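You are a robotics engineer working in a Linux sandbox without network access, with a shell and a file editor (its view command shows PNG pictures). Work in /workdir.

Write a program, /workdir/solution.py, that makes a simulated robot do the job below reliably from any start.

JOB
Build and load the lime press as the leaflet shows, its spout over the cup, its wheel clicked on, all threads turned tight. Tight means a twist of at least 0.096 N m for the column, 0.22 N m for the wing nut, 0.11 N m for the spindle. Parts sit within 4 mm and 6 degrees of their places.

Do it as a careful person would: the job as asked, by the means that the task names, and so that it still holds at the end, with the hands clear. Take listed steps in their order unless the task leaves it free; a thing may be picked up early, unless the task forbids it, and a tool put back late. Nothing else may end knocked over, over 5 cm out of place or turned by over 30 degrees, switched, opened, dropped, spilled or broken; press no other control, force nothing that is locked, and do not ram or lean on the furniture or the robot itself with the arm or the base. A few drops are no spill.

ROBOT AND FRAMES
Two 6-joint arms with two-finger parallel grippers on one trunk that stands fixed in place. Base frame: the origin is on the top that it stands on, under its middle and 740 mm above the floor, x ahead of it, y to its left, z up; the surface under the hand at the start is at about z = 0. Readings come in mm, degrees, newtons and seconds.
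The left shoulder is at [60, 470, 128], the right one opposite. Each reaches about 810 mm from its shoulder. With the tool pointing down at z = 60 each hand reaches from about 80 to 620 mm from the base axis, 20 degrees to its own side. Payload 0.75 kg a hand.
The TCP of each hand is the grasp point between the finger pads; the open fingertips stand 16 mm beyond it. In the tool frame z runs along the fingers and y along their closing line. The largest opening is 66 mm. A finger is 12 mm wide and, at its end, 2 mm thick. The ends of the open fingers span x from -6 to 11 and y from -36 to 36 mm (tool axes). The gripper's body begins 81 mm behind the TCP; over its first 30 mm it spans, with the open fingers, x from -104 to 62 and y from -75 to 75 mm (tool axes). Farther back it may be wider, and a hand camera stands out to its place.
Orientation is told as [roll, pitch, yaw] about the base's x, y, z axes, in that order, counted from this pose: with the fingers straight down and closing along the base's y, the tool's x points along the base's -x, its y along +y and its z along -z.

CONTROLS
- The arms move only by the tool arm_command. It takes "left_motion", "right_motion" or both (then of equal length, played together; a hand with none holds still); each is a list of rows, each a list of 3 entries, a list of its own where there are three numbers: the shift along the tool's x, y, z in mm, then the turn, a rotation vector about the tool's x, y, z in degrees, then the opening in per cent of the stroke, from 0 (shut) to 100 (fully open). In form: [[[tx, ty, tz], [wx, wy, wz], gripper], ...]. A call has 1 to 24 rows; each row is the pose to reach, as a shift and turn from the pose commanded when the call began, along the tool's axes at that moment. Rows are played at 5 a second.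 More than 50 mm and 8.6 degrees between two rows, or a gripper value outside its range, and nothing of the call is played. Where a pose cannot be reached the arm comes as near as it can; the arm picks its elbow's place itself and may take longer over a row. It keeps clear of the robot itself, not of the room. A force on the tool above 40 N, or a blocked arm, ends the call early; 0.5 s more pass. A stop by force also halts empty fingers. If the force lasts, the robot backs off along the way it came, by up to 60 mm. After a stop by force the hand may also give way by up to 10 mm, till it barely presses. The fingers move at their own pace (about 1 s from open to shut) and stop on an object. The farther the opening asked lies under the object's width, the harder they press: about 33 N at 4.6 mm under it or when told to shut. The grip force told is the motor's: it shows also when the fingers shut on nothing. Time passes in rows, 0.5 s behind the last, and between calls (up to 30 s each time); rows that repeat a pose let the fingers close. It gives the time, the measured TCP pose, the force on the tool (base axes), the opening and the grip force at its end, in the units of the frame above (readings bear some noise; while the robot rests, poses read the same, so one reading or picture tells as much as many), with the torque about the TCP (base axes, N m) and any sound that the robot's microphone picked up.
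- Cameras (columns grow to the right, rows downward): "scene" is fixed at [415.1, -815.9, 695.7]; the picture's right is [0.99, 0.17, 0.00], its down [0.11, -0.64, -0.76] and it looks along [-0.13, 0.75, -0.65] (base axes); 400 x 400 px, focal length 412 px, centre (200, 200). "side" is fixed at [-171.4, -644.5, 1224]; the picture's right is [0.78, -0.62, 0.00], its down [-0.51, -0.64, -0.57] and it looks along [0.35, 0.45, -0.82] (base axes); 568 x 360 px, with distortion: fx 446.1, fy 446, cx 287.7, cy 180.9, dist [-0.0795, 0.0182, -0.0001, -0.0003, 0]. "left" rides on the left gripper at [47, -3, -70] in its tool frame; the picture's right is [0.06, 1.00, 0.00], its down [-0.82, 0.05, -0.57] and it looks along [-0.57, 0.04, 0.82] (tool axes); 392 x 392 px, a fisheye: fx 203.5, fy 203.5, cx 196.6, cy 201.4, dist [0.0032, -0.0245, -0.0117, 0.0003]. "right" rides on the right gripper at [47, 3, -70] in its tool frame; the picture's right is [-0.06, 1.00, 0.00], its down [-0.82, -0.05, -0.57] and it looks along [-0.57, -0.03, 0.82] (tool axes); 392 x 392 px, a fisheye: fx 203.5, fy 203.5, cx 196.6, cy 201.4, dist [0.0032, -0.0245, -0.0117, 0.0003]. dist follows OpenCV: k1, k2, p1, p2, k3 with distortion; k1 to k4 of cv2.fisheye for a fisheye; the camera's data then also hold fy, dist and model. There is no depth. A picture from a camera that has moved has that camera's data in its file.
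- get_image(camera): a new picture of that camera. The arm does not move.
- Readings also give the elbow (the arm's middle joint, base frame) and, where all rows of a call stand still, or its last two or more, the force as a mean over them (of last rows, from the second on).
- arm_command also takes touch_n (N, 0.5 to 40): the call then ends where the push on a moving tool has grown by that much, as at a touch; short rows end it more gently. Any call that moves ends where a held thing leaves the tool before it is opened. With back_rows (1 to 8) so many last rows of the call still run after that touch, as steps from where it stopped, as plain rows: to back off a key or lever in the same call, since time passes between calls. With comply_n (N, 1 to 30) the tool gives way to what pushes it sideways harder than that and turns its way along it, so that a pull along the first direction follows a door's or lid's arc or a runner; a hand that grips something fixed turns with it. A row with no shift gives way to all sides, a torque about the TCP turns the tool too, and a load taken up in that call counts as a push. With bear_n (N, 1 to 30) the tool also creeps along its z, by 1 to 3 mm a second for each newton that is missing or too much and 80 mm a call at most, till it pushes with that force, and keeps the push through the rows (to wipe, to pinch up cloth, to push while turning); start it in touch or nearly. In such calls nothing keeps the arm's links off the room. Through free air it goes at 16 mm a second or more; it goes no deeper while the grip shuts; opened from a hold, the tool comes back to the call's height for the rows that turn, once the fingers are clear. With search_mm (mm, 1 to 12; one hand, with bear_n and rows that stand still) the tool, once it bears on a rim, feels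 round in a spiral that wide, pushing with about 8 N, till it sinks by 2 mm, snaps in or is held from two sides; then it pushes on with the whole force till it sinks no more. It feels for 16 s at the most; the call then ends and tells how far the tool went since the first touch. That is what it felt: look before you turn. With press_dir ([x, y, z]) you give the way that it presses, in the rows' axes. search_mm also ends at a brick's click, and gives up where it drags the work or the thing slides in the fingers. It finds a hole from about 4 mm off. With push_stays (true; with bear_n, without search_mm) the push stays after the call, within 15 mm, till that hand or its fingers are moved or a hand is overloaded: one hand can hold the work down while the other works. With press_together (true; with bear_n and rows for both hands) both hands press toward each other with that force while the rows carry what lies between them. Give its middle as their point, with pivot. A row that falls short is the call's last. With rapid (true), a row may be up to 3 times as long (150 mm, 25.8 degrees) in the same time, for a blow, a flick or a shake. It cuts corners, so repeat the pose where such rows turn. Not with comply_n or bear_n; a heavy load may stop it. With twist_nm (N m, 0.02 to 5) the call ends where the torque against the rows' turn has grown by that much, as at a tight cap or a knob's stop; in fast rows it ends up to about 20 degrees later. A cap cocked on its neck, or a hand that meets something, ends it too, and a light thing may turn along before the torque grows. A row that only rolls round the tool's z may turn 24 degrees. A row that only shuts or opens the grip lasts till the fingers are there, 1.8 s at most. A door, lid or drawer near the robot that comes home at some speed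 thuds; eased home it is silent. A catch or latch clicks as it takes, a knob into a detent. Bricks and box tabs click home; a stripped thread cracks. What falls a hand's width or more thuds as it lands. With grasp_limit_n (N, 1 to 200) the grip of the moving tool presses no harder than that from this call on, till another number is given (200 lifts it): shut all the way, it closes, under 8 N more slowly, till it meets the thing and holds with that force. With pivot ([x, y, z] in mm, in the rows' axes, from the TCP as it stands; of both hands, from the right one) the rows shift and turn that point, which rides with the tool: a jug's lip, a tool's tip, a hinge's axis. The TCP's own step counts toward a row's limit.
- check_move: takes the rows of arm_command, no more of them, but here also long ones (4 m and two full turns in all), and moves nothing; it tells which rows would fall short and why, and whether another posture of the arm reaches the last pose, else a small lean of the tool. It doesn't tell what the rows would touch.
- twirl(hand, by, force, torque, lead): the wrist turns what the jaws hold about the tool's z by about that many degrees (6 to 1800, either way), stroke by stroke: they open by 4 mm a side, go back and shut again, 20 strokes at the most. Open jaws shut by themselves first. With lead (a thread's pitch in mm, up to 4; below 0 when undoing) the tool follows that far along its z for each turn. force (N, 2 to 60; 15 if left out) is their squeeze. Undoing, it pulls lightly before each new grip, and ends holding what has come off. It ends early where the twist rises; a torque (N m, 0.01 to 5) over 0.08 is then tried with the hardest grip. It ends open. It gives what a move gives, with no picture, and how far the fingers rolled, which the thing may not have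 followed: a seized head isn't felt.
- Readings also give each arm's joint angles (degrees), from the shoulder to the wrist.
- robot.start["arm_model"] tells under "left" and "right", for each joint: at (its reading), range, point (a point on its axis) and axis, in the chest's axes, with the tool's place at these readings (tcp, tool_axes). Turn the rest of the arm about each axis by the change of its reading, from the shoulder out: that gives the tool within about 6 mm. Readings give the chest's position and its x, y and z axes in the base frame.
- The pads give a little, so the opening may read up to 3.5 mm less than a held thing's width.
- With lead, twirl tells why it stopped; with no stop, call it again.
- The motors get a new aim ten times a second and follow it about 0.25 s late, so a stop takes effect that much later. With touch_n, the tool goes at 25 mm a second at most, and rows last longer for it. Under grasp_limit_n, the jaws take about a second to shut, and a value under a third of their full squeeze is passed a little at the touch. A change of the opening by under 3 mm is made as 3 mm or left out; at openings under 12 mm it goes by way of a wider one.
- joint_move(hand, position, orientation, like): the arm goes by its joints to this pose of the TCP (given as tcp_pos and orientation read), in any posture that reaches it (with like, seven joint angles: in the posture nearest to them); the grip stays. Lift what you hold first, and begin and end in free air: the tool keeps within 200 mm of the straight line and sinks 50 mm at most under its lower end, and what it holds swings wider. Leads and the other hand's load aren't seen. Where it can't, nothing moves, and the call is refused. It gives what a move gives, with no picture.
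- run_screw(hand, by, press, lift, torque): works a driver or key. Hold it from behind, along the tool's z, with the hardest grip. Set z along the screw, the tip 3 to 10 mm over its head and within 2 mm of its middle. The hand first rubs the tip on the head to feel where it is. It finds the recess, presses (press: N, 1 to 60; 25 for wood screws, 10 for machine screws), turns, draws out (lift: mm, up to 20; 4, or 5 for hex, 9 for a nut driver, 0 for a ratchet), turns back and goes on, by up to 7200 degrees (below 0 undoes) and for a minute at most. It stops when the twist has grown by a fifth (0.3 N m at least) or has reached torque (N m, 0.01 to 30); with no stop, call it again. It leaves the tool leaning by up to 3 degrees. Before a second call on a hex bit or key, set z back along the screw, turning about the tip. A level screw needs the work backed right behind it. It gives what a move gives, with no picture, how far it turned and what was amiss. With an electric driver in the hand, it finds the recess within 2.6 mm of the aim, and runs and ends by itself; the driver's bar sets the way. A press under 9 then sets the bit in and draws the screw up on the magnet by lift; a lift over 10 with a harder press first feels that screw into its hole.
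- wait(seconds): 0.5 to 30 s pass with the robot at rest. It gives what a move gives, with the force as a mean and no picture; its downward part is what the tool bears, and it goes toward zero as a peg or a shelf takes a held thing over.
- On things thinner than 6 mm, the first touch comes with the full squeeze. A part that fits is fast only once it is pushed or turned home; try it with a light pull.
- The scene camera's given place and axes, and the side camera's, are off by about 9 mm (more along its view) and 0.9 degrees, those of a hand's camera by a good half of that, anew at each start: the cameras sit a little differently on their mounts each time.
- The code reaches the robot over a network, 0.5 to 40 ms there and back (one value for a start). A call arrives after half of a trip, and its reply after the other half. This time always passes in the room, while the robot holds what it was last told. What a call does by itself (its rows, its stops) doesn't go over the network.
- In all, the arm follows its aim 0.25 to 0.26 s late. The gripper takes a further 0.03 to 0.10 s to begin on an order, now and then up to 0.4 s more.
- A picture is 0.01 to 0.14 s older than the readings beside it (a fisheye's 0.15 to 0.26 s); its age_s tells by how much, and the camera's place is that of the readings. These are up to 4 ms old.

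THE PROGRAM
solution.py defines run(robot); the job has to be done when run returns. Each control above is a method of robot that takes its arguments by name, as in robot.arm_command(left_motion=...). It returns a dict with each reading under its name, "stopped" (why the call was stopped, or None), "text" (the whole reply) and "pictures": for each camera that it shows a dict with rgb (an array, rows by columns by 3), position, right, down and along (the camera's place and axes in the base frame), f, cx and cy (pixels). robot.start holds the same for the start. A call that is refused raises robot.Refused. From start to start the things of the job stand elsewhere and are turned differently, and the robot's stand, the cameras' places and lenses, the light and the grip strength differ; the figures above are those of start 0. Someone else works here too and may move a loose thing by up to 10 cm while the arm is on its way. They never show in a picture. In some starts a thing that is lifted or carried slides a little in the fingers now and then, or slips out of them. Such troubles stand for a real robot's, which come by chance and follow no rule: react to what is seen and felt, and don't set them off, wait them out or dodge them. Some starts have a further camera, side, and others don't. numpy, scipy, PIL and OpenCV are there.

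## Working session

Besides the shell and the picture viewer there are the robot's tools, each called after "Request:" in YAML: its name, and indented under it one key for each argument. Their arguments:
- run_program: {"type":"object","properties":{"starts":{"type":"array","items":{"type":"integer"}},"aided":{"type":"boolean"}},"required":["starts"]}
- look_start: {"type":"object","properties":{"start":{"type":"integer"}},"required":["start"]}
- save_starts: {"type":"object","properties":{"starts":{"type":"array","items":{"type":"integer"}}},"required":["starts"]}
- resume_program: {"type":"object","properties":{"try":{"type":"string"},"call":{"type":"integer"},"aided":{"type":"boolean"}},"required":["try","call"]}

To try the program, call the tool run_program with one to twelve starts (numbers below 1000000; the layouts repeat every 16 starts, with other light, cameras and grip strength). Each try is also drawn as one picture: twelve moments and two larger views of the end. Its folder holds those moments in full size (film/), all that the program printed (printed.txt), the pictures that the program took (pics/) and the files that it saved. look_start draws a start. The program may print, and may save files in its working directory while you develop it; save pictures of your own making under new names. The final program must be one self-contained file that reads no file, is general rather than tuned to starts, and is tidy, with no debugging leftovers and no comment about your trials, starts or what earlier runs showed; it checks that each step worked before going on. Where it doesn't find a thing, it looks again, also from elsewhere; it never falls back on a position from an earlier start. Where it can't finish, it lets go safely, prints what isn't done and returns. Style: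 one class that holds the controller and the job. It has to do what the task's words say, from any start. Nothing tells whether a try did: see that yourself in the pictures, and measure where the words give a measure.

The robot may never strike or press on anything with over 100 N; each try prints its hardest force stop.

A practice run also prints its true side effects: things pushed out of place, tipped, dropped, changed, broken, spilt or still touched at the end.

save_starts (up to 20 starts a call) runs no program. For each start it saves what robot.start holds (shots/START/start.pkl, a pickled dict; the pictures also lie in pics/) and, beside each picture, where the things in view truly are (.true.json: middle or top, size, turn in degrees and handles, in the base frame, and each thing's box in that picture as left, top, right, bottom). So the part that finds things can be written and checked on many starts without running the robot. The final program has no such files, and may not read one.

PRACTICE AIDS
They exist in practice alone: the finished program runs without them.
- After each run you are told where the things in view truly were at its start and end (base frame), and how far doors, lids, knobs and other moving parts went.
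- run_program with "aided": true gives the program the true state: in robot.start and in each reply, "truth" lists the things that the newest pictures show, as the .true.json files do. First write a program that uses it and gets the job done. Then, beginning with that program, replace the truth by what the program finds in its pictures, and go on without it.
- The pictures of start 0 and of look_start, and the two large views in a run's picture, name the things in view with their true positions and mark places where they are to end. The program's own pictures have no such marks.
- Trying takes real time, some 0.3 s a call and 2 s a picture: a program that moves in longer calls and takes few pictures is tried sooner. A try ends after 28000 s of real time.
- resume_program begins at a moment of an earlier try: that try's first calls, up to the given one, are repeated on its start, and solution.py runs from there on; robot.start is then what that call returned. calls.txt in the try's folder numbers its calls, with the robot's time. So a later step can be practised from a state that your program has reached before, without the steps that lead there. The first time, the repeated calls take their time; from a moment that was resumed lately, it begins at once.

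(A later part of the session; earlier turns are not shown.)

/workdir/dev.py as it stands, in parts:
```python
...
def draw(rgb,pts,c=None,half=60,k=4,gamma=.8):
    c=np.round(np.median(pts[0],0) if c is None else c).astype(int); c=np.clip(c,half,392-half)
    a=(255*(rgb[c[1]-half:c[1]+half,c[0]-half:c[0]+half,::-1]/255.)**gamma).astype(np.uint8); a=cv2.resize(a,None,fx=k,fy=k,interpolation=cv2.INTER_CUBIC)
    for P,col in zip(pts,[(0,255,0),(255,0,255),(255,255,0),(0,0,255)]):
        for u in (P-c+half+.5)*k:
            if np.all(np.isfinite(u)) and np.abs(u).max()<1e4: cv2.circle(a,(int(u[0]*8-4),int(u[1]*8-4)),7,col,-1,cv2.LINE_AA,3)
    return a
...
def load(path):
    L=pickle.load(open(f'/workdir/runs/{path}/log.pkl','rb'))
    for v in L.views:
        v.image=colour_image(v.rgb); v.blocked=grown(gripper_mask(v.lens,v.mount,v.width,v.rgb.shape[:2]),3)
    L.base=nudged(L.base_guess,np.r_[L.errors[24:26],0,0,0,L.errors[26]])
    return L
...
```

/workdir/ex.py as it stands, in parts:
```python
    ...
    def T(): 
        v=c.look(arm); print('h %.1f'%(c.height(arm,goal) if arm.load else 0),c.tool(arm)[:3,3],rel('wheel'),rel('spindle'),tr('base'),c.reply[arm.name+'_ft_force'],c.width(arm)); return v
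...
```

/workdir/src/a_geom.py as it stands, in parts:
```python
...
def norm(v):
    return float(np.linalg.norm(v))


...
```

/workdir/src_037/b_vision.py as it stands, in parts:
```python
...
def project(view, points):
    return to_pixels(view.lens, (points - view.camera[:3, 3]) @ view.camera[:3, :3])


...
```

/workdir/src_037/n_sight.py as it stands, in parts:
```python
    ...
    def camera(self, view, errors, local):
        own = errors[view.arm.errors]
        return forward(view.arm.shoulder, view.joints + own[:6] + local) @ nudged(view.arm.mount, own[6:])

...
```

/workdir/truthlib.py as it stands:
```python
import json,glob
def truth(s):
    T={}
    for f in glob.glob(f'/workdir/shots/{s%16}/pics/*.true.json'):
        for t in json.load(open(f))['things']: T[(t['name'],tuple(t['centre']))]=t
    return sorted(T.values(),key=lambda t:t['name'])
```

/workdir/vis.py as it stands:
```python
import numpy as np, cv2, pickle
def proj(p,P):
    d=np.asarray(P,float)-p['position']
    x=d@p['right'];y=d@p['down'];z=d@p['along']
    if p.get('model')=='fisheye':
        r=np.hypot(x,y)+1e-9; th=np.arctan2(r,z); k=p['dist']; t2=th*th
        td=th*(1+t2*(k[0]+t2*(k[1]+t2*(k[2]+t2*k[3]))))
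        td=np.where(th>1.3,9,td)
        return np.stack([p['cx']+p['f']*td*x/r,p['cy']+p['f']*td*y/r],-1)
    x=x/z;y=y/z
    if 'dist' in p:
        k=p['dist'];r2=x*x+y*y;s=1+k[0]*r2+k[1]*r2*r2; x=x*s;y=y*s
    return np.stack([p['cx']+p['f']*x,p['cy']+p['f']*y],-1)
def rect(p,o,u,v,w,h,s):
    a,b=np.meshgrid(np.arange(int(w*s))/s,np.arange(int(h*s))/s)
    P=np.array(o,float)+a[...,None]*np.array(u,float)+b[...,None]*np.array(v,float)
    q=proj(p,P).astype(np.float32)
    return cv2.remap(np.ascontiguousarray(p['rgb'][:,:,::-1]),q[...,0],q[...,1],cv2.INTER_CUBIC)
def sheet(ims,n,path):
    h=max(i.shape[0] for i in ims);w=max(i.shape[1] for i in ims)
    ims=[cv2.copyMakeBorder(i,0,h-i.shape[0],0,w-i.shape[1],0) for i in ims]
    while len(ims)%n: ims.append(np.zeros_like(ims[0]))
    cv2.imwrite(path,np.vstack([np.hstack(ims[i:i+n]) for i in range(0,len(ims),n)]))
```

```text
truly, at the start (base frame, mm): red press base middle [356.0, -30.0, 30.0], turned -90.0 degrees; blue juice cup middle [185.0, 343.0, 18.0], turned -59.0 degrees; juice pan middle [503.0, 354.0, 19.0], turned -152.0 degrees; black drain disc middle [394.0, 328.0, 14.0], turned -32.0 degrees; steel basket middle [493.0, 156.0, 41.0], turned -82.0 degrees; lime slice middle [254.0, 371.0, 6.0], turned -82.0 degrees; lime slice middle [276.0, 148.0, 16.0], turned 130.0 degrees; wooden plunger middle [363.0, 165.0, 38.0], turned -90.0 degrees; red crossbar middle [401.0, -285.0, 31.0], turned -90.0 degrees; washer middle [336.0, -197.0, 22.0], turned -90.0 degrees; washer middle [276.0, -197.0, 22.0], turned -90.0 degrees; column middle [471.0, -200.0, 94.0], turned -90.0 degrees; wing nut middle [515.0, -272.0, 9.0], turned 1.0 degrees; column middle [471.0, -260.0, 94.0], turned -90.0 degrees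; wing nut middle [232.0, -394.0, 11.0], turned 102.0 degrees; spindle middle [457.0, -131.0, 12.0], turned 102.0 degrees
truly, at the end (base frame, mm): red press base middle [356.0, -30.0, 30.0], turned -90.0 degrees; blue juice cup middle [309.0, -29.0, 36.0], turned -46.0 degrees; juice pan middle [370.0, -30.0, 66.0], turned -90.0 degrees; black drain disc middle [379.0, -30.0, 67.0], turned -63.0 degrees; steel basket middle [379.0, -31.0, 94.0], turned -99.0 degrees; lime slice middle [380.0, -31.0, 89.0], turned 51.0 degrees; lime slice middle [379.0, -30.0, 77.0], turned 10.0 degrees; wooden plunger middle [380.0, -32.0, 123.0], turned -106.0 degrees; red crossbar middle [379.0, -29.0, 165.0], turned -90.0 degrees; washer middle [378.0, -100.0, 170.0], turned -22.0 degrees; washer middle [378.0, 41.0, 170.0], turned -105.0 degrees; column middle [378.0, 40.0, 102.0], turned -58.0 degrees; wing nut middle [378.0, -100.0, 181.0], turned 39.0 degrees; column middle [378.0, -100.0, 102.0], turned -76.0 degrees; wing nut middle [378.0, 40.0, 181.0], turned 38.0 degrees; spindle middle [379.0, -29.0, 191.0], turned 140.0 degrees
, 0.14, 0.33] w 14.8 
TRUE fasten nut  []
== mark 1290 t=1754 wall=2837 nut
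  measure spindle [ 456.1 -126.7   12.7] [0.96, 0.24, 0.16] support 0.58 colour 0.66
  plan spindle right lean 75 w 11.6 cost 64
  last look 0.47 0.40 [0.4 0.2 0.3 0.  0.  0.1] [ 0.2  0.1 -0.4 -0.   0.   0.4]
  grasp [ 0.4  0.1 -0.3 -0.   0.  -0.3] w 10.3 f 33.4 [2.2, 1.0, 4.3]
  put [-0.6  0.8 -0.6 -0.2  0.2 -0.1] [0.5, 0.0, 0.6] 10.3
  measure spindle [ 388.9 -497.7   12.4] [0.98, -0.08, 0.16] support 0.60 colour 0.64
  plan spindle right lean 46 w 28 cost 13
  last look 0.44 0.51 [-0.4 -1.2  0.9 -0.  -0.1  0.4] [ 0.  -0.8 -0.   0.   0.   0.4]
  grasp [ 0.1  0.9 -0.6  0.2  0.1  0.1] w 26.8 f 33.4 [3.9, 0.2, 0.7]
  hold 0.85 160 [-1.1  0.2  0.9 -0.2  1.6  0.2]
  poke [-5.2  3.   0. ] at [ 0.  -0.  25.7] reached 1.2 [-0.8, -0.2, 7.5]
  hold 0.84 158 [ 0.1 -0.   0.   0.   0.5 -0. ]
  poke [-0.4 -0.6  1.2] at [-0.9  0.4 25.3] reached -2.4 [1.6, 0.1, 7.1]
  wind spindle right lean 11.4 start -26 friction 0.03
  stroke 0 gone 52 left 19.3 M 0.13 w 27.8 [ 0.3 -0.3  6.3] 
  stroke 1 gone 68 left 18.3 M 0.07 w 27.9 [ 0.7 -0.1 -0.2] 
  stroke 2 gone 89 left 17.1 M 0.13 w 28.1 [ 0.1 -0.6 -0.2] 
  stroke 3 gone 127 left 15.3 M 0.02 w 27.4 [-0.  -0.3 -6.8] 
  stroke 4 gone 180 left 12.8 M 0.08 w 28.2 [ 1.2 -0.8 -0.8] 
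  stroke 5 gone 180 left 10.3 M 0.03 w 27.9 [ 0.1 -0.5 -2.2] 
  stroke 6 gone 180 left 7.8 M 0.06 w 25.6 [  1.1   0.1 -11. ] 
  stroke 7 gone 180 left 5.3 M 0.06 w 28.3 [ 0.5 -1.1  4.9] 
  stroke 8 gone 179 left 2.8 M 0.03 w 28.3 [ 0.7 -0.7  2.6] 
  [1452 1968s] stopped in row 16 (right hand): the torque grew by the amount asked
  stroke 9 gone 176 left 0.4 M -0.17 w 27.9 [ 0.9 -0.8 -0.8] 
  tight [0.18, 0.22, 0.23, 0.35, 0.43] w 27.0 
TRUE fasten spindle  []
== mark 1467 t=1985 wall=3201 spindle
  measure wheel [ 335.4 -368.3   21.4] [-0.0, 0.0, 1.0] support 0.93 colour 0.84
  plan wheel right lean 20 w 56 cost 10
  last look 0.89 0.87 [ 0.1  0.2 -0.  -0.9  0.4 -0.3] [-0.   0.3  0.1  0.1  0.  -0. ]
  grasp [-0.8  0.6 -0.4  0.1 -0.3 -0.1] w 54.6 f 33.1 [-1.6, -0.9, 4.6]
  hold 0.98 128 [-0.7 -0.  -0.3  0.1 -0.3 -0. ]
  poke [0. 0. 0.] at [-0.5 -0.8 14.2] reached -6.5 [4.5, 4.9, 2.2]
  press 8 [1.  3.  1.3] [1.8, 2.9, 11.0] False
  press 14 [0.6 2.9 0.6] [1.6, 2.4, 14.9] False
  [1505 2033s] heard: snap
  press 20 [0.7 3.1 0.5] [1.8, 0.6, 20.9] True
  inspect wheel 0.74 0.81 [0.3 1.6] [ 1.7  0.3 -0.3  0.5  0. ]
TRUE click_on wheel  []
== mark 1513 t=2043 wall=3277 wheel
ALL DONE

start 114: the program ran to its end; ended at 2019 s after 1504 calls; force stops 0; side effects: none; picture: runs/041_start114/film.png
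truly, at the start (base frame, mm): red press base middle [306.0, -30.0, 30.0], turned -90.0 degrees; blue juice cup middle [221.0, 305.0, 28.0], turned -90.0 degrees; juice pan middle [436.0, 291.0, 24.0], turned 146.0 degrees; black drain disc middle [292.0, 307.0, 14.0], turned -100.0 degrees; steel basket middle [415.0, 165.0, 41.0], turned -63.0 degrees; lime slice middle [127.0, 263.0, 6.0], turned -168.0 degrees; lime slice middle [226.0, 148.0, 16.0], turned 130.0 degrees; wooden plunger middle [313.0, 165.0, 38.0], turned -90.0 degrees; red crossbar middle [346.0, -291.0, 31.0], turned -94.0 degrees; washer middle [287.0, -199.0, 22.0], turned -94.0 degrees; washer middle [227.0, -195.0, 22.0], turned -94.0 degrees; column middle [421.0, -211.0, 94.0], turned -94.0 degrees; wing nut middle [282.0, -267.0, 20.0], turned -94.0 degrees; column middle [417.0, -271.0, 94.0], turned -94.0 degrees; wing nut middle [203.0, -370.0, 18.0], turned -89.0 degrees; spindle middle [453.0, -307.0, 15.0], turned 51.0 degrees
truly, at the end (base frame, mm): red press base middle [306.0, -30.0, 30.0], turned -90.0 degrees; blue juice cup middle [260.0, -30.0, 36.0], turned -48.0 degrees; juice pan middle [319.0, -29.0, 66.0], turned -90.0 degrees; black drain disc middle [329.0, -28.0, 67.0], turned -130.0 degrees; steel basket middle [329.0, -28.0, 94.0], turned -74.0 degrees; lime slice middle [330.0, -29.0, 89.0], turned -160.0 degrees; lime slice middle [330.0, -29.0, 77.0], turned 130.0 degrees; wooden plunger middle [329.0, -29.0, 123.0], turned -104.0 degrees; red crossbar middle [329.0, -30.0, 165.0], turned -90.0 degrees; washer middle [328.0, -100.0, 170.0], turned 54.0 degrees; washer middle [328.0, 39.0, 170.0], turned -150.0 degrees; column middle [328.0, 40.0,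 102.0], turned -64.0 degrees; wing nut middle [328.0, -100.0, 181.0], turned -43.0 degrees; column middle [328.0, -100.0, 102.0], turned -64.0 degrees; wing nut middle [328.0, 40.0, 181.0], turned 123.0 degrees; spindle middle [329.0, -30.0, 191.0], turned 129.0 degrees
] [-1.1 -0.2 -1.8]
  stroke 10 gone 179 left 0.7 M 0.10 w 14.9 [ 0.7 -0.8 -2.6] 
    regrip [0.  1.1 0.7] [ 0.5 -0.7 -0.8]
  stroke 11 gone 179 left 0.0 M 0.05 w 14.9 [-0.6 -0.3 -1.3] 
  bar 0.52 257 [-2.   1.8 -0.2  0.1]
    regrip [-1.2 -1.1 -0.5] [-0.5 -0.4 -0.3]
  [1322 1769s] stopped in row 3 (right hand): the torque grew by the amount asked
  stroke 12 gone 23 left 0.0 M -0.10 w 15.0 [-0.6  0.  -0.6] 
  tight [0.18, 0.2, 0.22, 0.15, 0.14, 0.17, 0.27, 0.3, 0.44] w 14.9 
TRUE fasten nut  []
== mark 1335 t=1781 wall=2784 nut
  measure spindle [ 449.7 -309.7   16.8] [0.76, -0.65, -0.07] support 0.59 colour 0.50
  plan spindle right lean 56 w 28 cost 33
  last look 0.53 0.53 [-1.   0.3  1.3  0.   0.1  1.3] [-0.1  0.3 -1.  -0.1 -0.2  0. ]
  grasp [ 0.9 -0.4  0.2  0.1 -0.4  0.1] w 27.0 f 28.1 [-1.0, -0.8, 0.7]
  hold 0.78 168 [-4.   0.3  0.3 -0.3  0.2  0.5]
  poke [-3.   5.2  0. ] at [ 0.3  0.7 26.6] reached 0.4 [-0.8, -0.7, 6.8]
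  hold 0.77 158 [ 1.  -0.5 -1.3  0.2  3.1 -0.3]
  poke [0.  0.  0.4] at [ 0.5 -0.4 25.3] reached -2.1 [-1.7, 1.6, 6.9]
  wind spindle right lean 2.9 start -90 friction 0.06
  stroke 0 gone 179 left 17.5 M 0.11 w 27.5 [-2.4  0.4  1.8] 
  stroke 1 gone 179 left 15.0 M 0.04 w 27.4 [-0.  -0.2 -1.9] 
  stroke 2 gone 179 left 12.5 M 0.07 w 27.4 [-0.1  0.1  3.5] 
  stroke 3 gone 179 left 10.0 M 0.05 w 27.4 [-0.6 -0.   4.1] 
  stroke 4 gone 179 left 7.6 M 0.06 w 27.4 [ 0.3 -0.4  2.3] 
  stroke 5 gone 179 left 5.1 M 0.08 w 27.4 [-0.9  0.4  1.6] 
  stroke 6 gone 180 left 2.6 M 0.09 w 27.4 [ 0.9 -0.1  0.6] 
  [1442 1938s] stopped in row 16 (right hand): the torque grew by the amount asked
  stroke 7 gone 172 left 0.2 M -0.15 w 27.4 [0.1 0.2 0.3] 
  tight [0.1, 0.18, 0.16, 0.33, 0.34] w 26.9 
TRUE fasten spindle  []
== mark 1458 t=1955 wall=3063 spindle
  measure wheel [ 422.8 -417.5   23.6] [0.0, -0.0, 1.0] support 0.78 colour 0.77
  plan wheel right lean 10 w 56 cost 6
  last look 0.79 0.79 [ 0.  -0.1  0.2 -0.3  0.5  0.1] [ 0.1 -0.1  0.1 -0.1  0.1  0. ]
  grasp [ 0.4  0.5 -0.6  0.2 -0.1  0.1] w 55.0 f 27.6 [0.5, 0.7, 0.2]
  hold 0.98 124 [-0.1 -0.1 -0.   0.1 -0.2 -0.1]
  poke [0. 0. 0.] at [-0.1 -0.2 15.1] reached -9.3 [1.7, 5.3, 6.6]
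  press 8 [ 0.8  2.  -0.5] [2.8, 5.4, 10.0] False
  press 14 [ 0.8  2.2 -0.5] [1.7, 3.4, 15.1] False
  [1495 2007s] heard: snap
  press 20 [ 0.7  1.8 -1.2] [3.2, 1.2, 21.6] True
  inspect wheel 0.93 0.92 [-0.2  0.7] [ 0.7  0.3 -0.3  0.4  0. ]
TRUE click_on wheel  []
== mark 1503 t=2016 wall=3151 wheel
ALL DONE
```

```bash
cd /workdir; cp -r src src_041; for s in 100 101 102 103 104 105 106 109 110 112 113 114; do echo "== $s: $(grep -v '^ \|^==\|^TRUE' runs/041_start$s/printed.txt | tr '\n' ' ' | cut -c1-700)"; grep -h "force\b.*N\|blocked\|thud" runs/041_start$s/printed.txt | grep -v "torque grew" | cut -c1-170 | head -5; done
```

```text
== 100: the washer has swivelled in the fingers. the nut is not on its thread. the nut is not on its thread. the nut is not on its thread. the spindle does not go into its place. the spindle has slipped out of the fingers. ALL DONE 
== 101: something is in the way to the nut. something is in the way to the nut. something is in the way to the nut. ALL DONE 
== 102: the lime has slipped out of the fingers. the lime does not sit in its place. ALL DONE 
== 103: the nut is not where it was seen. the spindle has slipped out of the fingers. ALL DONE 
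  [1142 1596s] stops so far: 1, the hardest at 58 N / stopped in row 1 (right hand): the force on the tool passed its limit at 58 N (the readings are from after the stop)
  [1203 1636s] heard: thud / stops so far: 1, the hardest at 58 N / stopped in row 8 (right hand): the held thing left the tool
== 104: the washer does not go into its place. the washer has swivelled in the fingers. the washer has slipped out of the fingers. the washer is not to be found. the washer is not where it was seen. the washer is not to be found. FAILED the washer cannot be fitted 
  [812 1084s] heard: thud / stopped in row 11 (left hand): the held thing left the tool
== 105: ALL DONE 
  [1416 1324s] stops so far: 1, the hardest at 40 N / stopped in row 1 (left hand): the force on the tool passed its limit at 40 N (the readings are from after the stop)
== 106: the nut has slipped out of the fingers. the nut is not on its thread. the nut is not on its thread. the spindle does not go into its place. ALL DONE 
== 109: ALL DONE 
== 110: the nut does not go into its place. the nut is not on its thread. the nut is not on its thread. the nut is not on its thread. the nut is not on its thread. the nut is not on its thread. ALL DONE 
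== 112: something is in the way to the nut. something is in the way to the nut. ALL DONE 
== 113: the cup has slipped out of the fingers. the nut is not in the fingers. the nut is not in the fingers. the nut is not in the fingers. ALL DONE 
== 114: the cup has slipped out of the fingers. the lime does not sit in its place. the column has swivelled in the fingers. ALL DONE 
```

```bash
cd /workdir && awk '/== mark .* crossbar/{f=1} f' runs/041_start104/printed.txt | head -50 | cut -c1-170
```

```text
== mark 659 t=892 wall=1279 crossbar
  measure washer [ 289.1 -153.9   23.1] [0.12, 0.03, 0.99] support 0.87 colour 0.78
  plan washer left lean 30 w 22 cost 21
  measure washer [ 287.5 -154.2   22.7] [0.11, -0.05, 0.99] support 0.85 colour 0.75
  last look 0.73 0.60 [ 0.1 -0.1 -0.2  0.6  0.1 -0.3] [-0.1 -0.1 -0.1 -0.  -0.1  0. ]
  grasp [-0.5  1.   1.1  0.4  0.3 -0. ] w 20.6 f 30.4 [2.0, -5.4, 0.3]
  hold 0.74 36 [ 0.8  0.2  3.7 -0.  65.9  0.1]
  hold 0.71 36 [-0.7  0.   0.8  0.  -1.5  0.1]
  bar 0.70 177 [-1.6 -3.8  1.   0.6]
  poke [0. 0. 0.] at [ 0.7  1.1 19.9] reached -0.6 [-1.3, 6.2, 8.5]
  hold 0.83 36 [-0.5  0.3  0.9  0.  -2.7  0.2]
  poke [ 0.3  0.6 -0.6] at [ 0.4 -0.3 19.8] reached 0.3 [-1.3, 1.2, 6.7]
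  hold 0.49 37 [-1.2  0.2  1.7 -0.  -5.7  0.1]
  poke [ 1.5  1.3 -0.6] at [-0.7 -0.7 19.6] reached 0.1 [-0.3, -1.7, 6.8]
  hold 0.46 37 [-1.2  0.2  1.7 -0.  -5.7  0.1]
  poke [ 0.3  1.9 -0.6] at [-0.4 -0.8 20.1] reached -0.0 [-0.7, 1.6, 8.3]
  hold 0.86 36 [-0.7  0.3  0.9  0.  -2.8  0.2]
  poke [-0.8  1.3 -0.6] at [ 0.1  0.3 20.3] reached 0.2 [0.4, -0.6, 6.6]
  hold 0.86 36 [-0.6  0.3  0.8  0.  -2.6  0.2]
  poke [-0.8 -0.  -0.6] at [ 1.1  0.5 18.8] reached 0.4 [1.7, 2.0, 6.1]
  hold 0.57 37 [-1.1  0.2  1.5  0.  -5.3  0.1]
  poke [ 0.3 -0.7 -0.6] at [ 0.1  0.7 21. ] reached 0.4 [-1.2, 3.9, 5.8]
  hold 0.45 38 [ 2.2  0.1  0.8 -0.   1.2 -0.1]
  poke [ 1.5 -0.  -0.6] at [-1.1 -0.2 18.6] reached 0.6 [-1.9, 2.1, 8.4]
the washer does not go into its place.
  hold 0.57 35 [ -2.5   0.    3.3  -0.  -17.5   0.2]
  bar 0.69 179 [-1.  -3.2  1.   0.5]
  hold 0.51 35 [-0.  -0.   0.1 -0.1 -0.2  0.2]
  bar 0.54 187 [-1.7 -3.4  0.2  0.4]
  poke [0. 0. 0.] at [ 0.2 -0.1 19.5] reached -0.4 [1.8, 1.0, 6.5]
  hold 0.64 62 [ -1.    0.1   0.8  -0.  -60.2   0. ]
the washer has swivelled in the fingers.
  put back at [407.9 344.2  15.5] tilt 30
  put [ 1.4 -0.6 -1.9 -0.3 -0.5 -0. ] [-4.0, 0.1, 4.4] 20.6
  measure washer [411.9 352.5  13.5] [0.0, -0.0, 1.0] support 0.74 colour 0.97
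  measure washer [411.8 352.3  13.1] [0.0, -0.0, 1.0] support 0.78 colour 1.00
  plan washer left lean 0 w 22 cost 2
  last look 0.84 0.84 [ 0.3 -0.3 -0.5  0.3  1.2  0. ] [ 0.5 -0.1 -1.1  0.   0.1  0. ]
  grasp [-0.  -0.3  0.8 -0.1  0.1  0. ] w 20.5 f 30.1 [-2.1, 1.1, 15.5]
  [812 1084s] heard: thud / stopped in row 11 (left hand): the held thing left the tool
the washer has slipped out of the fingers.
  measure washer [367.7  97.2 162.1] [0.26, -0.0, 0.96] support 0.57 colour 0.13
  inspect washer 0.25 0.24 [-4.5  7. ] [ 8.3 -0.4  0.4  0.   0. ]
  measure washer [381.6  96.9 163.8] [0.0, 0.0, 1.0] support 0.33 colour 0.13
  measure washer [285.2 -74.4   8.1] [-0.0, 0.25, 0.97] support 0.90 colour 0.15
  measure washer [284.7 -67.7  15.6] [-0.0, 0.0, 1.0] support 0.44 colour 0.16
  measure washer [292.7 161.7  -4.1] [-0.0, -0.0, 1.0] support 0.74 colour 0.81
  nudge [-0.7 -0.7  0. ] [286.7 155.7  28.5] cost 33
  measure washer [282.5 133.4   2.2] [-0.0, 0.0, 1.0] support 0.07 colour 0.00
  measure washer [234.1 378.7  10. ] [0.0, -0.0, 1.0] support 0.18 colour 0.98
```

```bash
cd /workdir && cat show.py; python3 show.py 041_start104 | sed -n '/washer/,$p' | head -70 | cut -c1-120; ls runs/041_start104/film
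```

```text
from dev import *
def overlay(L,v,kinds=None,half=100,k=2,centre=None,frames=()):
    base=nudged(L.base_guess,np.r_[v.errors[24:26],0,0,0,v.errors[26]]); eye=v.camera[:3,3]
    tool=v.camera@inverse(v.mount); A=[];B=[]
    for kind,f in list(v.parts)+list(frames):
        if f is not None and kind!=v.load and (kinds is None or kind in kinds): A.append(project(v,place(f,outline(SHAPES[kind],place(inverse(f),eye),0.02)[:,0])))
    if v.load: f=tool@v.hold; B.append(project(v,place(f,outline(SHAPES[v.load],place(inverse(f),eye),0.02)[:,0])))
    C=project(v,place(base,base_edges(place(inverse(base),eye))[::2,0]))
    pts=[np.vstack(A or [[[-99,-99]]]),np.vstack(B or [[[-99,-99]]]),C]
    tf=getattr(v,'tray',None) if hasattr(v,'tray') else getattr(L,'tray',None)
    if tf is not None: pts.append(project(v,place(tf,outline(TRAY,place(inverse(tf),eye),0.02)[:,0])))
    return draw(v.rgb,pts,np.array(centre or (196,170)),half,k)
if __name__=='__main__':
    L=load(sys.argv[1]); a=[x for x in sys.argv[2:] if '=' not in x]; o=dict(x.split('=') for x in sys.argv[2:] if '=' in x)
    if not a: print(' | '.join('%d %s %s %s n%d'%(i,v.arm.name[0],v.tag,v.load or '',v.n) for i,v in enumerate(L.views) if v.tag not in('survey','view_base'))); sys.exit()
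    if 'mark' in o:
        import zlib; sys.modules['__main__'].Data=Data; L.tray=pickle.loads(zlib.decompress(pickle.load(open(f'runs/{sys.argv[1]}/states.pkl','rb'))[int(o['mark'])]))['boards']['tray'].frame
    half=int(o.get('half',100)); k=int(o.get('k',2))
    ims=[overlay(L,L.views[int(i)],o['kinds'].split(',') if 'kinds' in o else None,half,k,eval(o.get('c','None'))) for i in a]
    n=int(o.get('cols',3)); ims+=[0*ims[0]]*(-len(ims)%n if len(ims)>n else 0)
    cv2.imwrite('v/s.png',np.vstack([np.hstack(ims[i:i+n]) for i in range(0,len(ims),n)]))
20 l look_at  n68 | 21 l look_at  n71 | 22 l grasp  n77 | 23 l sight_site cup n87 | 24 l two_views  n98 | 25 l look_at  
00_0s.png
01_50s.png
02_124s.png
03_173s.png
04_267s.png
05_411s.png
06_626s.png
07_814s.png
08_1009s.png
09_1184s.png
10_1458s.png
11_1720s.png
```

View /workdir/runs/041_start104/film.png

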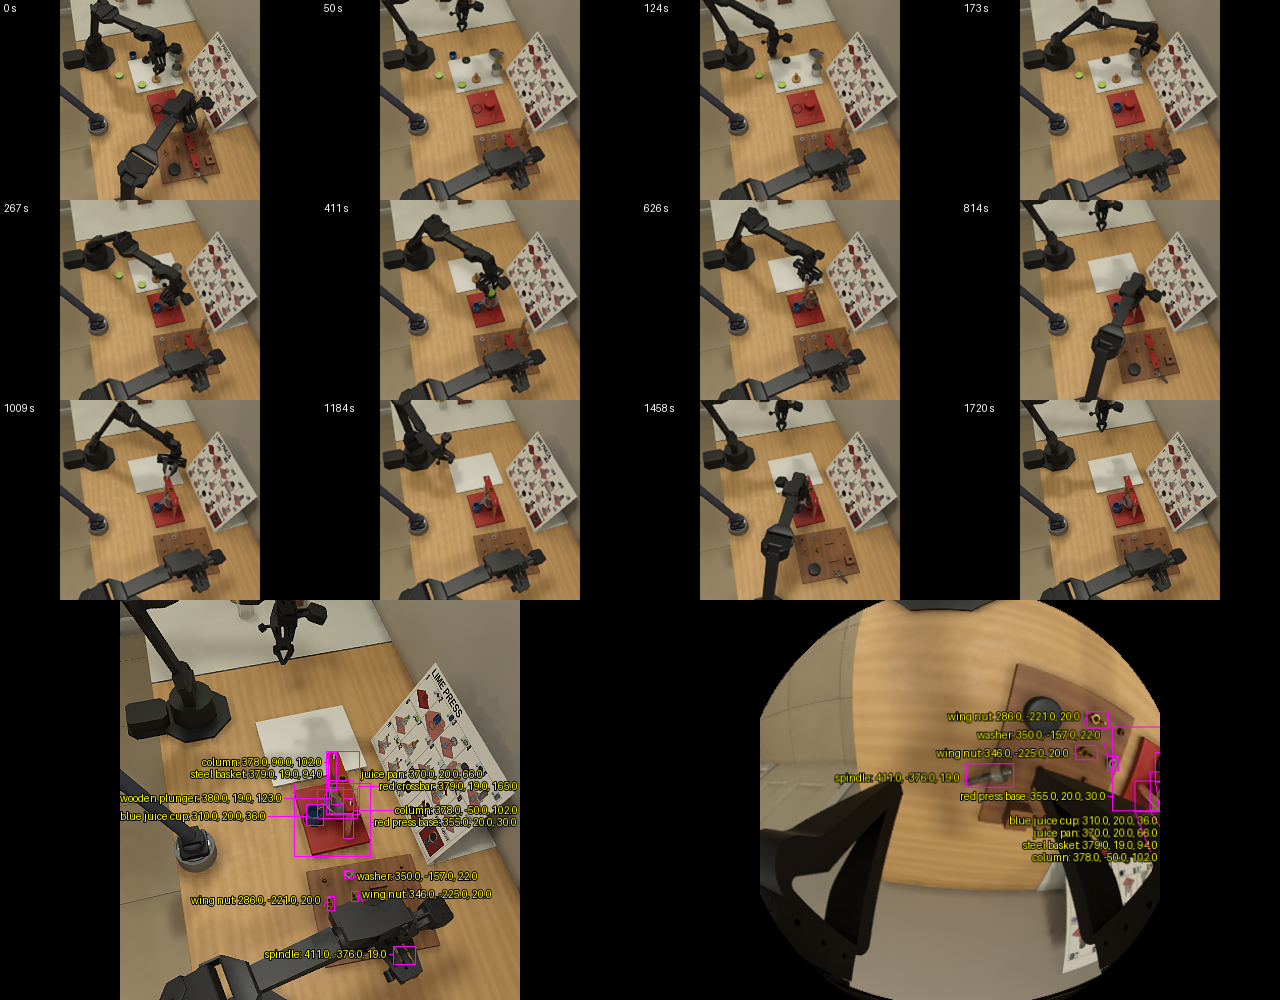

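```bash
cd /workdir && python3 show.py 041_start104 | tr '|' '\n' | sed -n '/washer/,$p' | head -50 | tr '\n' '|'; cat dev.py | head -30
```

```text
 110 l sight_site washer n686 | 111 l sight_site washer n689 | 112 l swivelled washer n699 | 113 l swivelled washer n708 | 114 l swivelled washer n717 | 115 l swivelled washer n727 | 116 l swivelled washer n735 | 117 l swivelled washer n744 | 118 l swivelled washer n754 | 119 l sight_site washer n765 | 120 l sight_site washer n768 | 121 l swivelled washer n776 | 124 l look_at  n793 | 125 l look_at  n796 | 126 l look_at  n799 | 127 l look_at  n802 | 128 l grasp  n805 | 131 l look_at  n824 | 132 l look_at  n827 | 133 l look_at  n830 | 134 l look_at  n833 | 135 l look_at  n836 | 136 l look_at  n839 | 137 l look_at  n842 | 138 l look_at  n845 | 139 l look_at  n855 | 140 l look_at  n858 | 141 l look_at  n861 | 142 l look_at  n864 | 143 l look_at  n867 | 144 l look_at  n870 | 145 l look_at  n873 | 146 l look_at  n876 | 147 l look_at  n933 | 148 l look_at  n936 | 149 l look_at  n939 | 150 l look_at  n942 | 151 l look_at  n945 | 152 l look_at  n948 | 161 r look_at  n976 | 162 r look_at  n979 | 163 r look_at  n982 | 164 r look_at  n985 | 165 r look_at  n988 | 166 r look_at  n991 | 191 r look_at  n1072 | 192 r look_at  n1075 | 193 r look_at  n1078 | 194 r look_at  n1081 | 205 l look_at  n1120 |import pickle,glob,sys,time
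for f in sorted(glob.glob('/workdir/src/[a-l]_*.py')): exec(compile(open(f).read(),f,'exec'))
from vis import sheet
np.set_printoptions(precision=2,suppress=True,linewidth=200)
SH={'left':np.array([60.,470,128]),'right':np.array([60.,-470,128])}
def rd(d,h):
    r,p,y=d[h+'_orientation']; return pose(d[h+'_tcp_pos'],turn(Z*y)@turn(Y*p)@turn(X*r)@DOWN)
def lens_of(p): return Data(f=p['f'],centre=np.array([p['cx'],p['cy']]),dist=p['dist'])
def cam_of(p):
    u,_,v=np.linalg.svd(np.array([p['right'],p['down'],p['along']]).T); return pose(p['position'],u@v)
def hand_of(p,d): return min(HANDS,key=lambda h:norm(p['position']-np.array(d[h+'_tcp_pos'])))
def draw(rgb,pts,c=None,half=60,k=4,gamma=.8):
    c=np.round(np.median(pts[0],0) if c is None else c).astype(int); c=np.clip(c,half,392-half)
    a=(255*(rgb[c[1]-half:c[1]+half,c[0]-half:c[0]+half,::-1]/255.)**gamma).astype(np.uint8); a=cv2.resize(a,None,fx=k,fy=k,interpolation=cv2.INTER_CUBIC)
    for P,col in zip(pts,[(0,255,0),(255,0,255),(255,255,0),(0,0,255)]):
        for u in (P-c+half+.5)*k:
            if np.all(np.isfinite(u)) and np.abs(u).max()<1e4: cv2.circle(a,(int(u[0]*8-4),int(u[1]*8-4)),7,col,-1,cv2.LINE_AA,3)
    return a
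from truthlib import truth
def load(path):
    L=pickle.load(open(f'/workdir/runs/{path}/log.pkl','rb'))
    for v in L.views:
        v.image=colour_image(v.rgb); v.blocked=grown(gripper_mask(v.lens,v.mount,v.width,v.rgb.shape[:2]),3)
    L.base=nudged(L.base_guess,np.r_[L.errors[24:26],0,0,0,L.errors[26]])
    return L
def up(v,g=.8): return np.ascontiguousarray((255*(v.rgb[::-1,::-1,::-1]/255.)**g).astype(np.uint8))
```

```bash
cd /workdir && python3 show.py 041_start104 110 111 112 119 121 131 kinds=washer half=55 k=3 cols=3 "c=(196,200)" && cp v/s.png v/s1.png; cat > t86.py <<'EOF'
from dev import *
L=load('041_start104'); T=np.array([420,180,21.]); ims=[]
for i,v in enumerate(L.views):
    if i>128:
        u=project(v,T[None])[0]; d=norm(v.camera[:3,3]-T)
        if d<300 and 30<u[0]<360 and 30<u[1]<360 and not v.blocked[int(u[1]),int(u[0])]:
            print(i,v.tag,round(d),end=' | '); ims.append(draw(v.rgb,[np.array([[-99,-99.]])],u,30,4))
ims=ims[:10]; ims+=[0*ims[0]]*(10-len(ims))
cv2.imwrite('v/s.png',np.vstack([np.hstack(ims[:5]),np.hstack(ims[5:])]))
EOF
python3 t86.py
```

```text
132 look_at 298 | 135 look_at 217 | 137 look_at 212 | 138 look_at 221 | 140 look_at 252 | 206 look_at 271 | 209 look_at 263 | 210 look_at 289 | 211 look_at 295 | 212 look_at 296 | 219 look_at 264 | 
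```

View /workdir/v/s1.png

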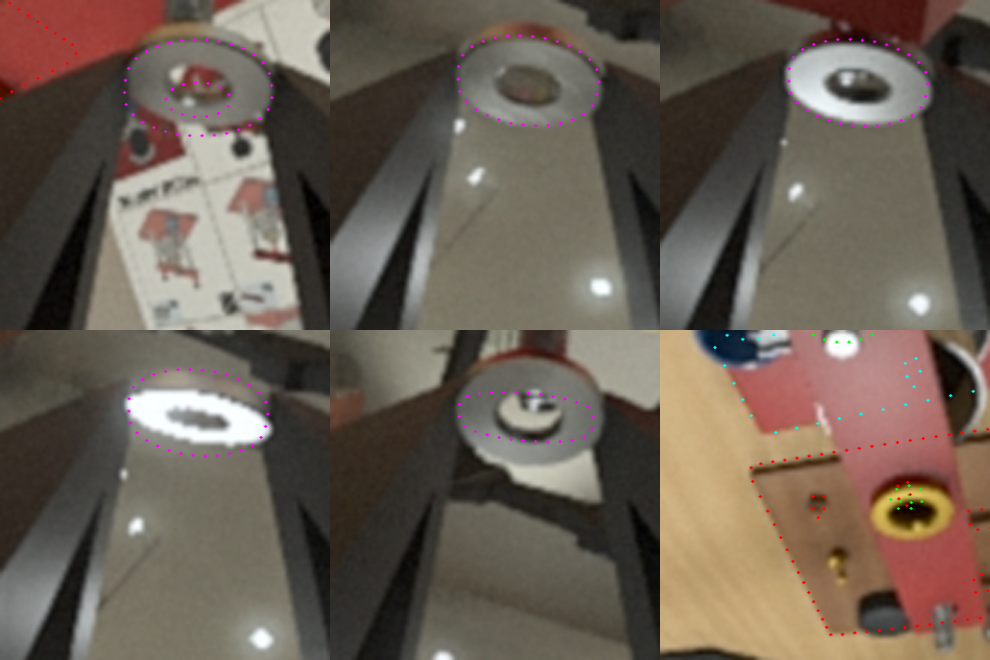

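View /workdir/v/s.png

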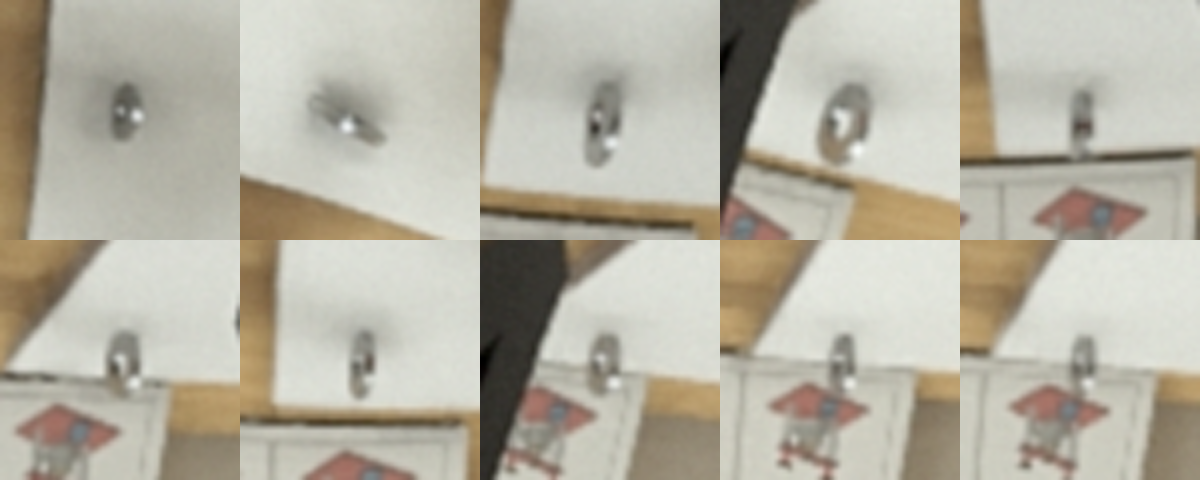

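```bash
cd /workdir && for s in 110 106; do echo "=== $s"; awk '/== mark .* washer/{n++} n>=2' runs/041_start$s/printed.txt | awk '/measure spindle/{exit} {print}' | grep -v "^    free\|^  bar\|last look" | awk '/stroke ([2-9]|1[01]) /{next} {print}' | uniq | cut -c1-130 | awk '/regrip/{k++; if(k>3) next} !/regrip/{k=0} {print}' | head -75; done
```

```text
=== 110
== mark 723 t=1001 wall=1434 washer
  measure nut [ 273.6 -329.4   22.4] [-0.0, -0.0, 1.0] support 0.84 colour 0.93
  plan nut right lean 20 w 15.6 cost 11
  grasp [ 0.2 -0.1  0.2  0.1 -0.3 -0.1] w 14.8 f 32.9 [0.1, -1.3, 2.8]
  hold 0.79 80 [-0.7 -0.1 -0.2 -0.2  2.8 -0.1]
  poke [0. 0. 0.] at [-0.6  0.3 17.6] reached 0.0 [-1.5, 1.4, 7.9]
  poke [0.2 0.3 0. ] at [-0.3  0.5 18.7] reached -0.7 [-2.0, -1.4, 11.0]
  poke [1.5 1.  0. ] at [-0.2  0.6 16.2] reached 0.5 [-0.6, -1.2, 10.9]
  poke [0.2 1.8 0. ] at [-0.4 -0.1 16.5] reached -2.3 [0.3, -1.5, 10.3]
  poke [-1.1  1.   0. ] at [ 0.6 -0.4 15.3] reached -2.5 [0.2, 1.1, 5.1]
  poke [-1.1 -0.5  0. ] at [ 0.9 -0.  15.7] reached 1.3 [0.6, 0.2, 10.9]
  poke [ 0.2 -1.2  0. ] at [-0.2 -0.3 17.3] reached -2.9 [1.8, 2.2, 6.9]
  poke [ 1.5 -0.5  0. ] at [ 0.7  0.7 14.9] reached -3.0 [2.1, 2.1, 6.8]
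the nut does not go into its place.
  hold 0.70 74 [-0.7 -0.   2.  -0.1  4.1 -0.3]
  poke [0. 0. 0.] at [ 0.   0.1 17.3] reached -2.2 [0.2, 2.2, 2.8]
  poke [-3.9  2.3  0. ] at [-0.3 -0.7 14.6] reached -1.3 [0.0, -1.2, 7.5]
  poke [ 0.9  1.4 -1.3] at [ 0.5  0.2 17.2] reached -4.3 [0.5, 1.6, 2.2]
  wind nut right lean 10.3 start -4 friction 0.06
    regrip [-0.3 -0.5  1.1] [-1.  -0.7  4.5]
  missed 14.8 [-1.  -0.7  4.5]
    regrip [ 0.4 -0.6 -4.7] [-1.9 -1.2 -2.8]
  stroke 0 gone 164 left 6.9 M 0.06 w 14.5 [-0.5  1.3 -4.5] 
    regrip [-0.4  0.5 -3.6] [-0.8  0.2 -3.7]
  stroke 1 gone 179 left 6.3 M 0.12 w 14.8 [-0.9 -0.6 -3.8] 
    regrip [ 0.  -0.4 -1.9] [-0.9 -0.1 -2. ]
    regrip [-0.6  1.8 -2.7] [-1.3  1.4 -4.7]
  missed 20.5 [-1.3  1.4 -4.7]
    regrip [-0.2 -1.5  1.4] [-1.1  0.  -0.6]
  [888 1226s] stopped in row 4 (right hand): the torque grew by the amount asked
  not tight [0.07, 0.09, 0.05, 0.03, 0.07, 0.12, 0.06, 0.11, 0.03, 0.05, 0.06, 0.05, 0.0] w 15.5 
    regrip [ 0.4  0.6 -4.1] [ 0.3 -2.7 -5.7]
  missed 18.0 [ 0.3 -2.7 -5.7]
    regrip [-0.7 -0.8  0.7] [-0.5 -0.5  0.2]
    regrip [ 0.1  0.5 -3. ] [-1.  -1.6 -5.5]
  missed 17.8 [-1.  -1.6 -5.5]
    regrip [-0.3  0.2 -2.2] [-0.9  0.9 -5.6]
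  missed 17.8 [-0.9  0.9 -5.6]
    regrip [1.  0.4 1. ] [ 1.5  0.8 -0.4]
    regrip [-0.  -1.5 -4.1] [ 0.6 -0.1 -5.2]
  missed 17.8 [ 0.6 -0.1 -5.2]
    regrip [-1.2  0.  -4. ] [-0.8  0.6 -4.9]
  missed 17.8 [-0.8  0.6 -4.9]
    regrip [-0.2 -0.5  0.3] [0.6 1.4 0.5]
    regrip [-0.5  0.7 -4.1] [-0.6  1.  -5. ]
  missed 17.8 [-0.6  1.  -5. ]
    regrip [-0.2  0.7 -4.1] [ 1.4 -0.1 -4. ]
  missed 17.8 [ 1.4 -0.1 -4. ]
    regrip [ 1.   1.  -3.6] [ 0.   0.4 -5. ]
  missed 17.8 [ 0.   0.4 -5. ]
    regrip [-0.   0.7 -3.8] [-0.6 -0.1 -5.2]
  missed 17.8 [-0.6 -0.1 -5.2]
    regrip [-0.8  0.2  1.3] [0.1 1.6 1.1]
    regrip [ 0.   1.3 -1. ] [-0.2  0.8 -5. ]
  missed 17.8 [-0.2  0.8 -5. ]
    regrip [-0.8  0.2 -3.8] [ 0.   0.7 -5. ]
  missed 17.8 [ 0.   0.7 -5. ]
    regrip [-1.4  0.9 -4.3] [-0.9  1.5 -5. ]
  missed 17.8 [-0.9  1.5 -5. ]
    regrip [ 0.7  0.4 -3.8] [ 0.8  0.3 -3.6]
  missed 17.8 [ 0.8  0.3 -3.6]
    regrip [ 1.2  0.2 -4.2] [ 1.2 -0.  -4.7]
  missed 17.5 [ 1.2 -0.  -4.7]
the nut is not on its thread.
  measure nut [376.7  -9.5 184.5] [-0.0, -0.0, 1.0] support 0.82 colour 0.69
  inspect nut 0.79 0.80 [1.4 1.5] [ 2.   0.2 -0.2  0.1  0. ]
  wind nut right lean 8.9 start -108 friction 0.03
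    regrip [-0.9 -0.7  5.8] [-0.9  1.3  5.4]
  missed 15.0 [-0.9  1.3  5.4]
    regrip [ 0.3  1.  -3.7] [-0.1  1.7 -1.4]
  stroke 0 gone 179 left 2.9 M 0.13 w 15.5 [ 1.8  1.  -1.6] 
    regrip [ 2.3 -1.  -1.6] [2.  0.7 2.7]
  stroke 1 gone 179 left 2.3 M 0.07 w 15.0 [-0.4  1.3  2.5] 
    regrip [ 0.7 -0.2 -3.7] [ 0.8  0.3 -3.4]
  missed 18.0 [ 0.8  0.3 -3.4]
=== 106
== mark 771 t=1037 wall=1447 washer
  measure nut [ 210.5 -451.5    8.9] [1.0, -0.04, -0.0] support 0.89 colour 0.92
  stand up at [ 278.8 -252.9   11.6] tilt 12 tool [-6.9 -0.  -7.2]
  plan nut right lean 56 w 39 cost 27
  grasp [-0.   0.8 -0.4  0.2 -0.3 -0.1] w 38.1 f 32.9 [-0.1, 0.2, 0.5]
the nut has slipped out of the fingers.
  measure nut [ 289.2 -234.8   17.4] [0.85, 0.16, -0.51] support 0.66 colour 0.98
  measure nut [ 289.5 -234.7   17.3] [0.85, 0.17, -0.5] support 0.71 colour 0.97
  stand up at [ 336.5 -399.3   14.3] tilt 34 tool [ 0.   8.3 -5.5]
  plan nut right lean -15 w 9.6 cost 53
  grasp [ 0.2 -0.5 -0.4 -0.2  0.1  0.1] w 9.4 f 33.0 [0.0, 0.3, -0.5]
  put [ 0.6  0.2  0.   1.  -0.4 -0.3] [-6.7, -2.0, 15.3] 9.4
  measure nut [ 340.2 -396.4   22.6] [0.0, -0.0, 1.0] support 0.87 colour 0.91
  plan nut right lean 20 w 15.6 cost 11
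  grasp [-0.4 -0.2 -0.5  0.1  0.3  0. ] w 14.7 f 33.2 [0.5, 0.3, 0.3]
  hold 0.81 82 [-0.2 -0.1  0.3 -0.3  2.6 -0.3]
  poke [0. 0. 0.] at [ 0.3 -0.1 17.4] reached -5.3 [4.0, 4.0, 1.7]
  wind nut right lean 9.2 start -5 friction 0.03
    regrip [-0.2 -0.6  2.6] [-1.4 -1.3  2.3]
  stroke 0 gone 166 left 6.9 M 0.04 w 14.7 [0.4 3.9 3. ] 
    regrip [ 2.1  1.8 -2.8] [ 0.1  1.5 -2.2]
  stroke 1 gone 179 left 6.3 M 0.07 w 14.7 [ 0.1  1.2 -2.7] 
    regrip [ 1.9  0.5 -7.9] [ 0.7  1.4 -7.5]
  missed 20.6 [ 0.7  1.4 -7.5]
    regrip [-0.4  0.7 -2.4] [-1.3  0.9 -3.1]
    regrip [-0.3 -0.2 -2. ] [-1.6 -1.  -1.9]
    regrip [ 0.7  0.8 -1.3] [-1.3  0.7 -1.1]
  [957 1291s] stopped in row 3 (right hand): the torque grew by the amount asked
  not tight [0.09, 0.04, 0.03, 0.09, 0.07, 0.08, 0.06, 0.06, 0.06, 0.04, 0.04] w 15.4 
    regrip [ 1.   0.2 -4.1] [ 0.9 -1.7 -3.9]
  missed 17.5 [ 0.9 -1.7 -3.9]
    regrip [ 0.8  1.6 -3.8] [-0.2 -0.  -4.2]
  missed 17.5 [-0.2 -0.  -4.2]
    regrip [-0.8  0.1 -4.8] [-0.8 -0.  -4.6]
  missed 17.8 [-0.8 -0.  -4.6]
    regrip [-0.1 -0.1  0.9] [0.2 0.6 1. ]
    regrip [ 0.4 -1.5 -1.6] [ 1.  -0.  -1.1]
    regrip [-0.7 -0.  -3.8] [-0.7 -0.  -4.6]
  missed 17.8 [-0.7 -0.  -4.6]
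    regrip [-1.5  1.1 -1.6] [-1.6  0.7 -1.6]
    regrip [-0.8 -1.3 -3.2] [ 0.2 -0.  -2.7]
  [1047 1428s] stopped in row 3 (right hand): the torque grew by the amount asked
  not tight [0.08, 0.04, 0.06, 0.06, 0.05, 0.09, 0.07, 0.03, 0.08, 0.06, 0.04, 0.08, 0.08, 0.05, 0.04, 0.05, 0.02, 0.07] w 14.7 
    regrip [-0.2 -0.  -0.4] [-0.8 -0.2 -2.1]
  [1076 1456s] stopped in row 3 (right hand): the torque grew by the amount asked
  not tight [0.09, 0.07, 0.07, 0.11, 0.06, 0.04, 0.08, 0.1, 0.07, 0.07, 0.06, 0.01, 0.06, 0.04, 0.06] w 15.4 
    regrip [ 1.9 -0.6 -3.7] [ 0.8 -1.9 -4.1]
  missed 17.8 [ 0.8 -1.9 -4.1]
    regrip [-0.6 -1.5  1.5] [0.9 0.4 1.8]
    regrip [ 0.6  0.4 -4.2] [-0.8  1.  -3.8]
  missed 17.8 [-0.8  1.  -3.8]
    regrip [ 1.7 -0.8 -4.4] [ 2.2 -0.8 -4.5]
  missed 17.8 [ 2.2 -0.8 -4.5]
    regrip [-0.5 -0.5 -4.3] [ 0.4  1.  -5. ]
  missed 17.8 [ 0.4  1.  -5. ]
    regrip [-0.3 -0.7 -4.1] [ 0.5  0.7 -4.7]
  missed 17.8 [ 0.5  0.7 -4.7]
    regrip [-0.7 -0.6 -4. ] [ 0.6  0.3 -4.7]
  missed 17.8 [ 0.6  0.3 -4.7]
the nut is not on its thread.
  measure nut [379.1 -13.  183.6] [-0.0, 0.0, 1.0] support 0.71 colour 0.77
  inspect nut 0.71 0.69 [0.8 2.1] [ 2.2 -0.   0.   0.1  0. ]
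  wind nut right lean 9.4 start -103 friction 0.03
    regrip [-1.1  0.3 -1.4] [-1.   1.  -4.5]
  missed 17.8 [-1.   1.  -4.5]
    regrip [ 1.3 -0.7  0.7] [ 1.8  0.3 -4.2]
  missed 17.8 [ 1.8  0.3 -4.2]
    regrip [-1.   0.1  5.6] [-1.4  1.4  5.8]
  missed 14.7 [-1.4  1.4  5.8]
    regrip [ 0.1 -1.  -3.7] [ 0.7  0.7 -4.5]
  missed 17.8 [ 0.7  0.7 -4.5]
    regrip [-0.2 -0.2 -4.1] [ 0.5  0.6 -4.6]
  missed 17.8 [ 0.5  0.6 -4.6]
the nut is not on its thread.
  measure nut [379.8 -13.3 183.1] [-0.0, -0.0, 1.0] support 0.72 colour 0.68
```

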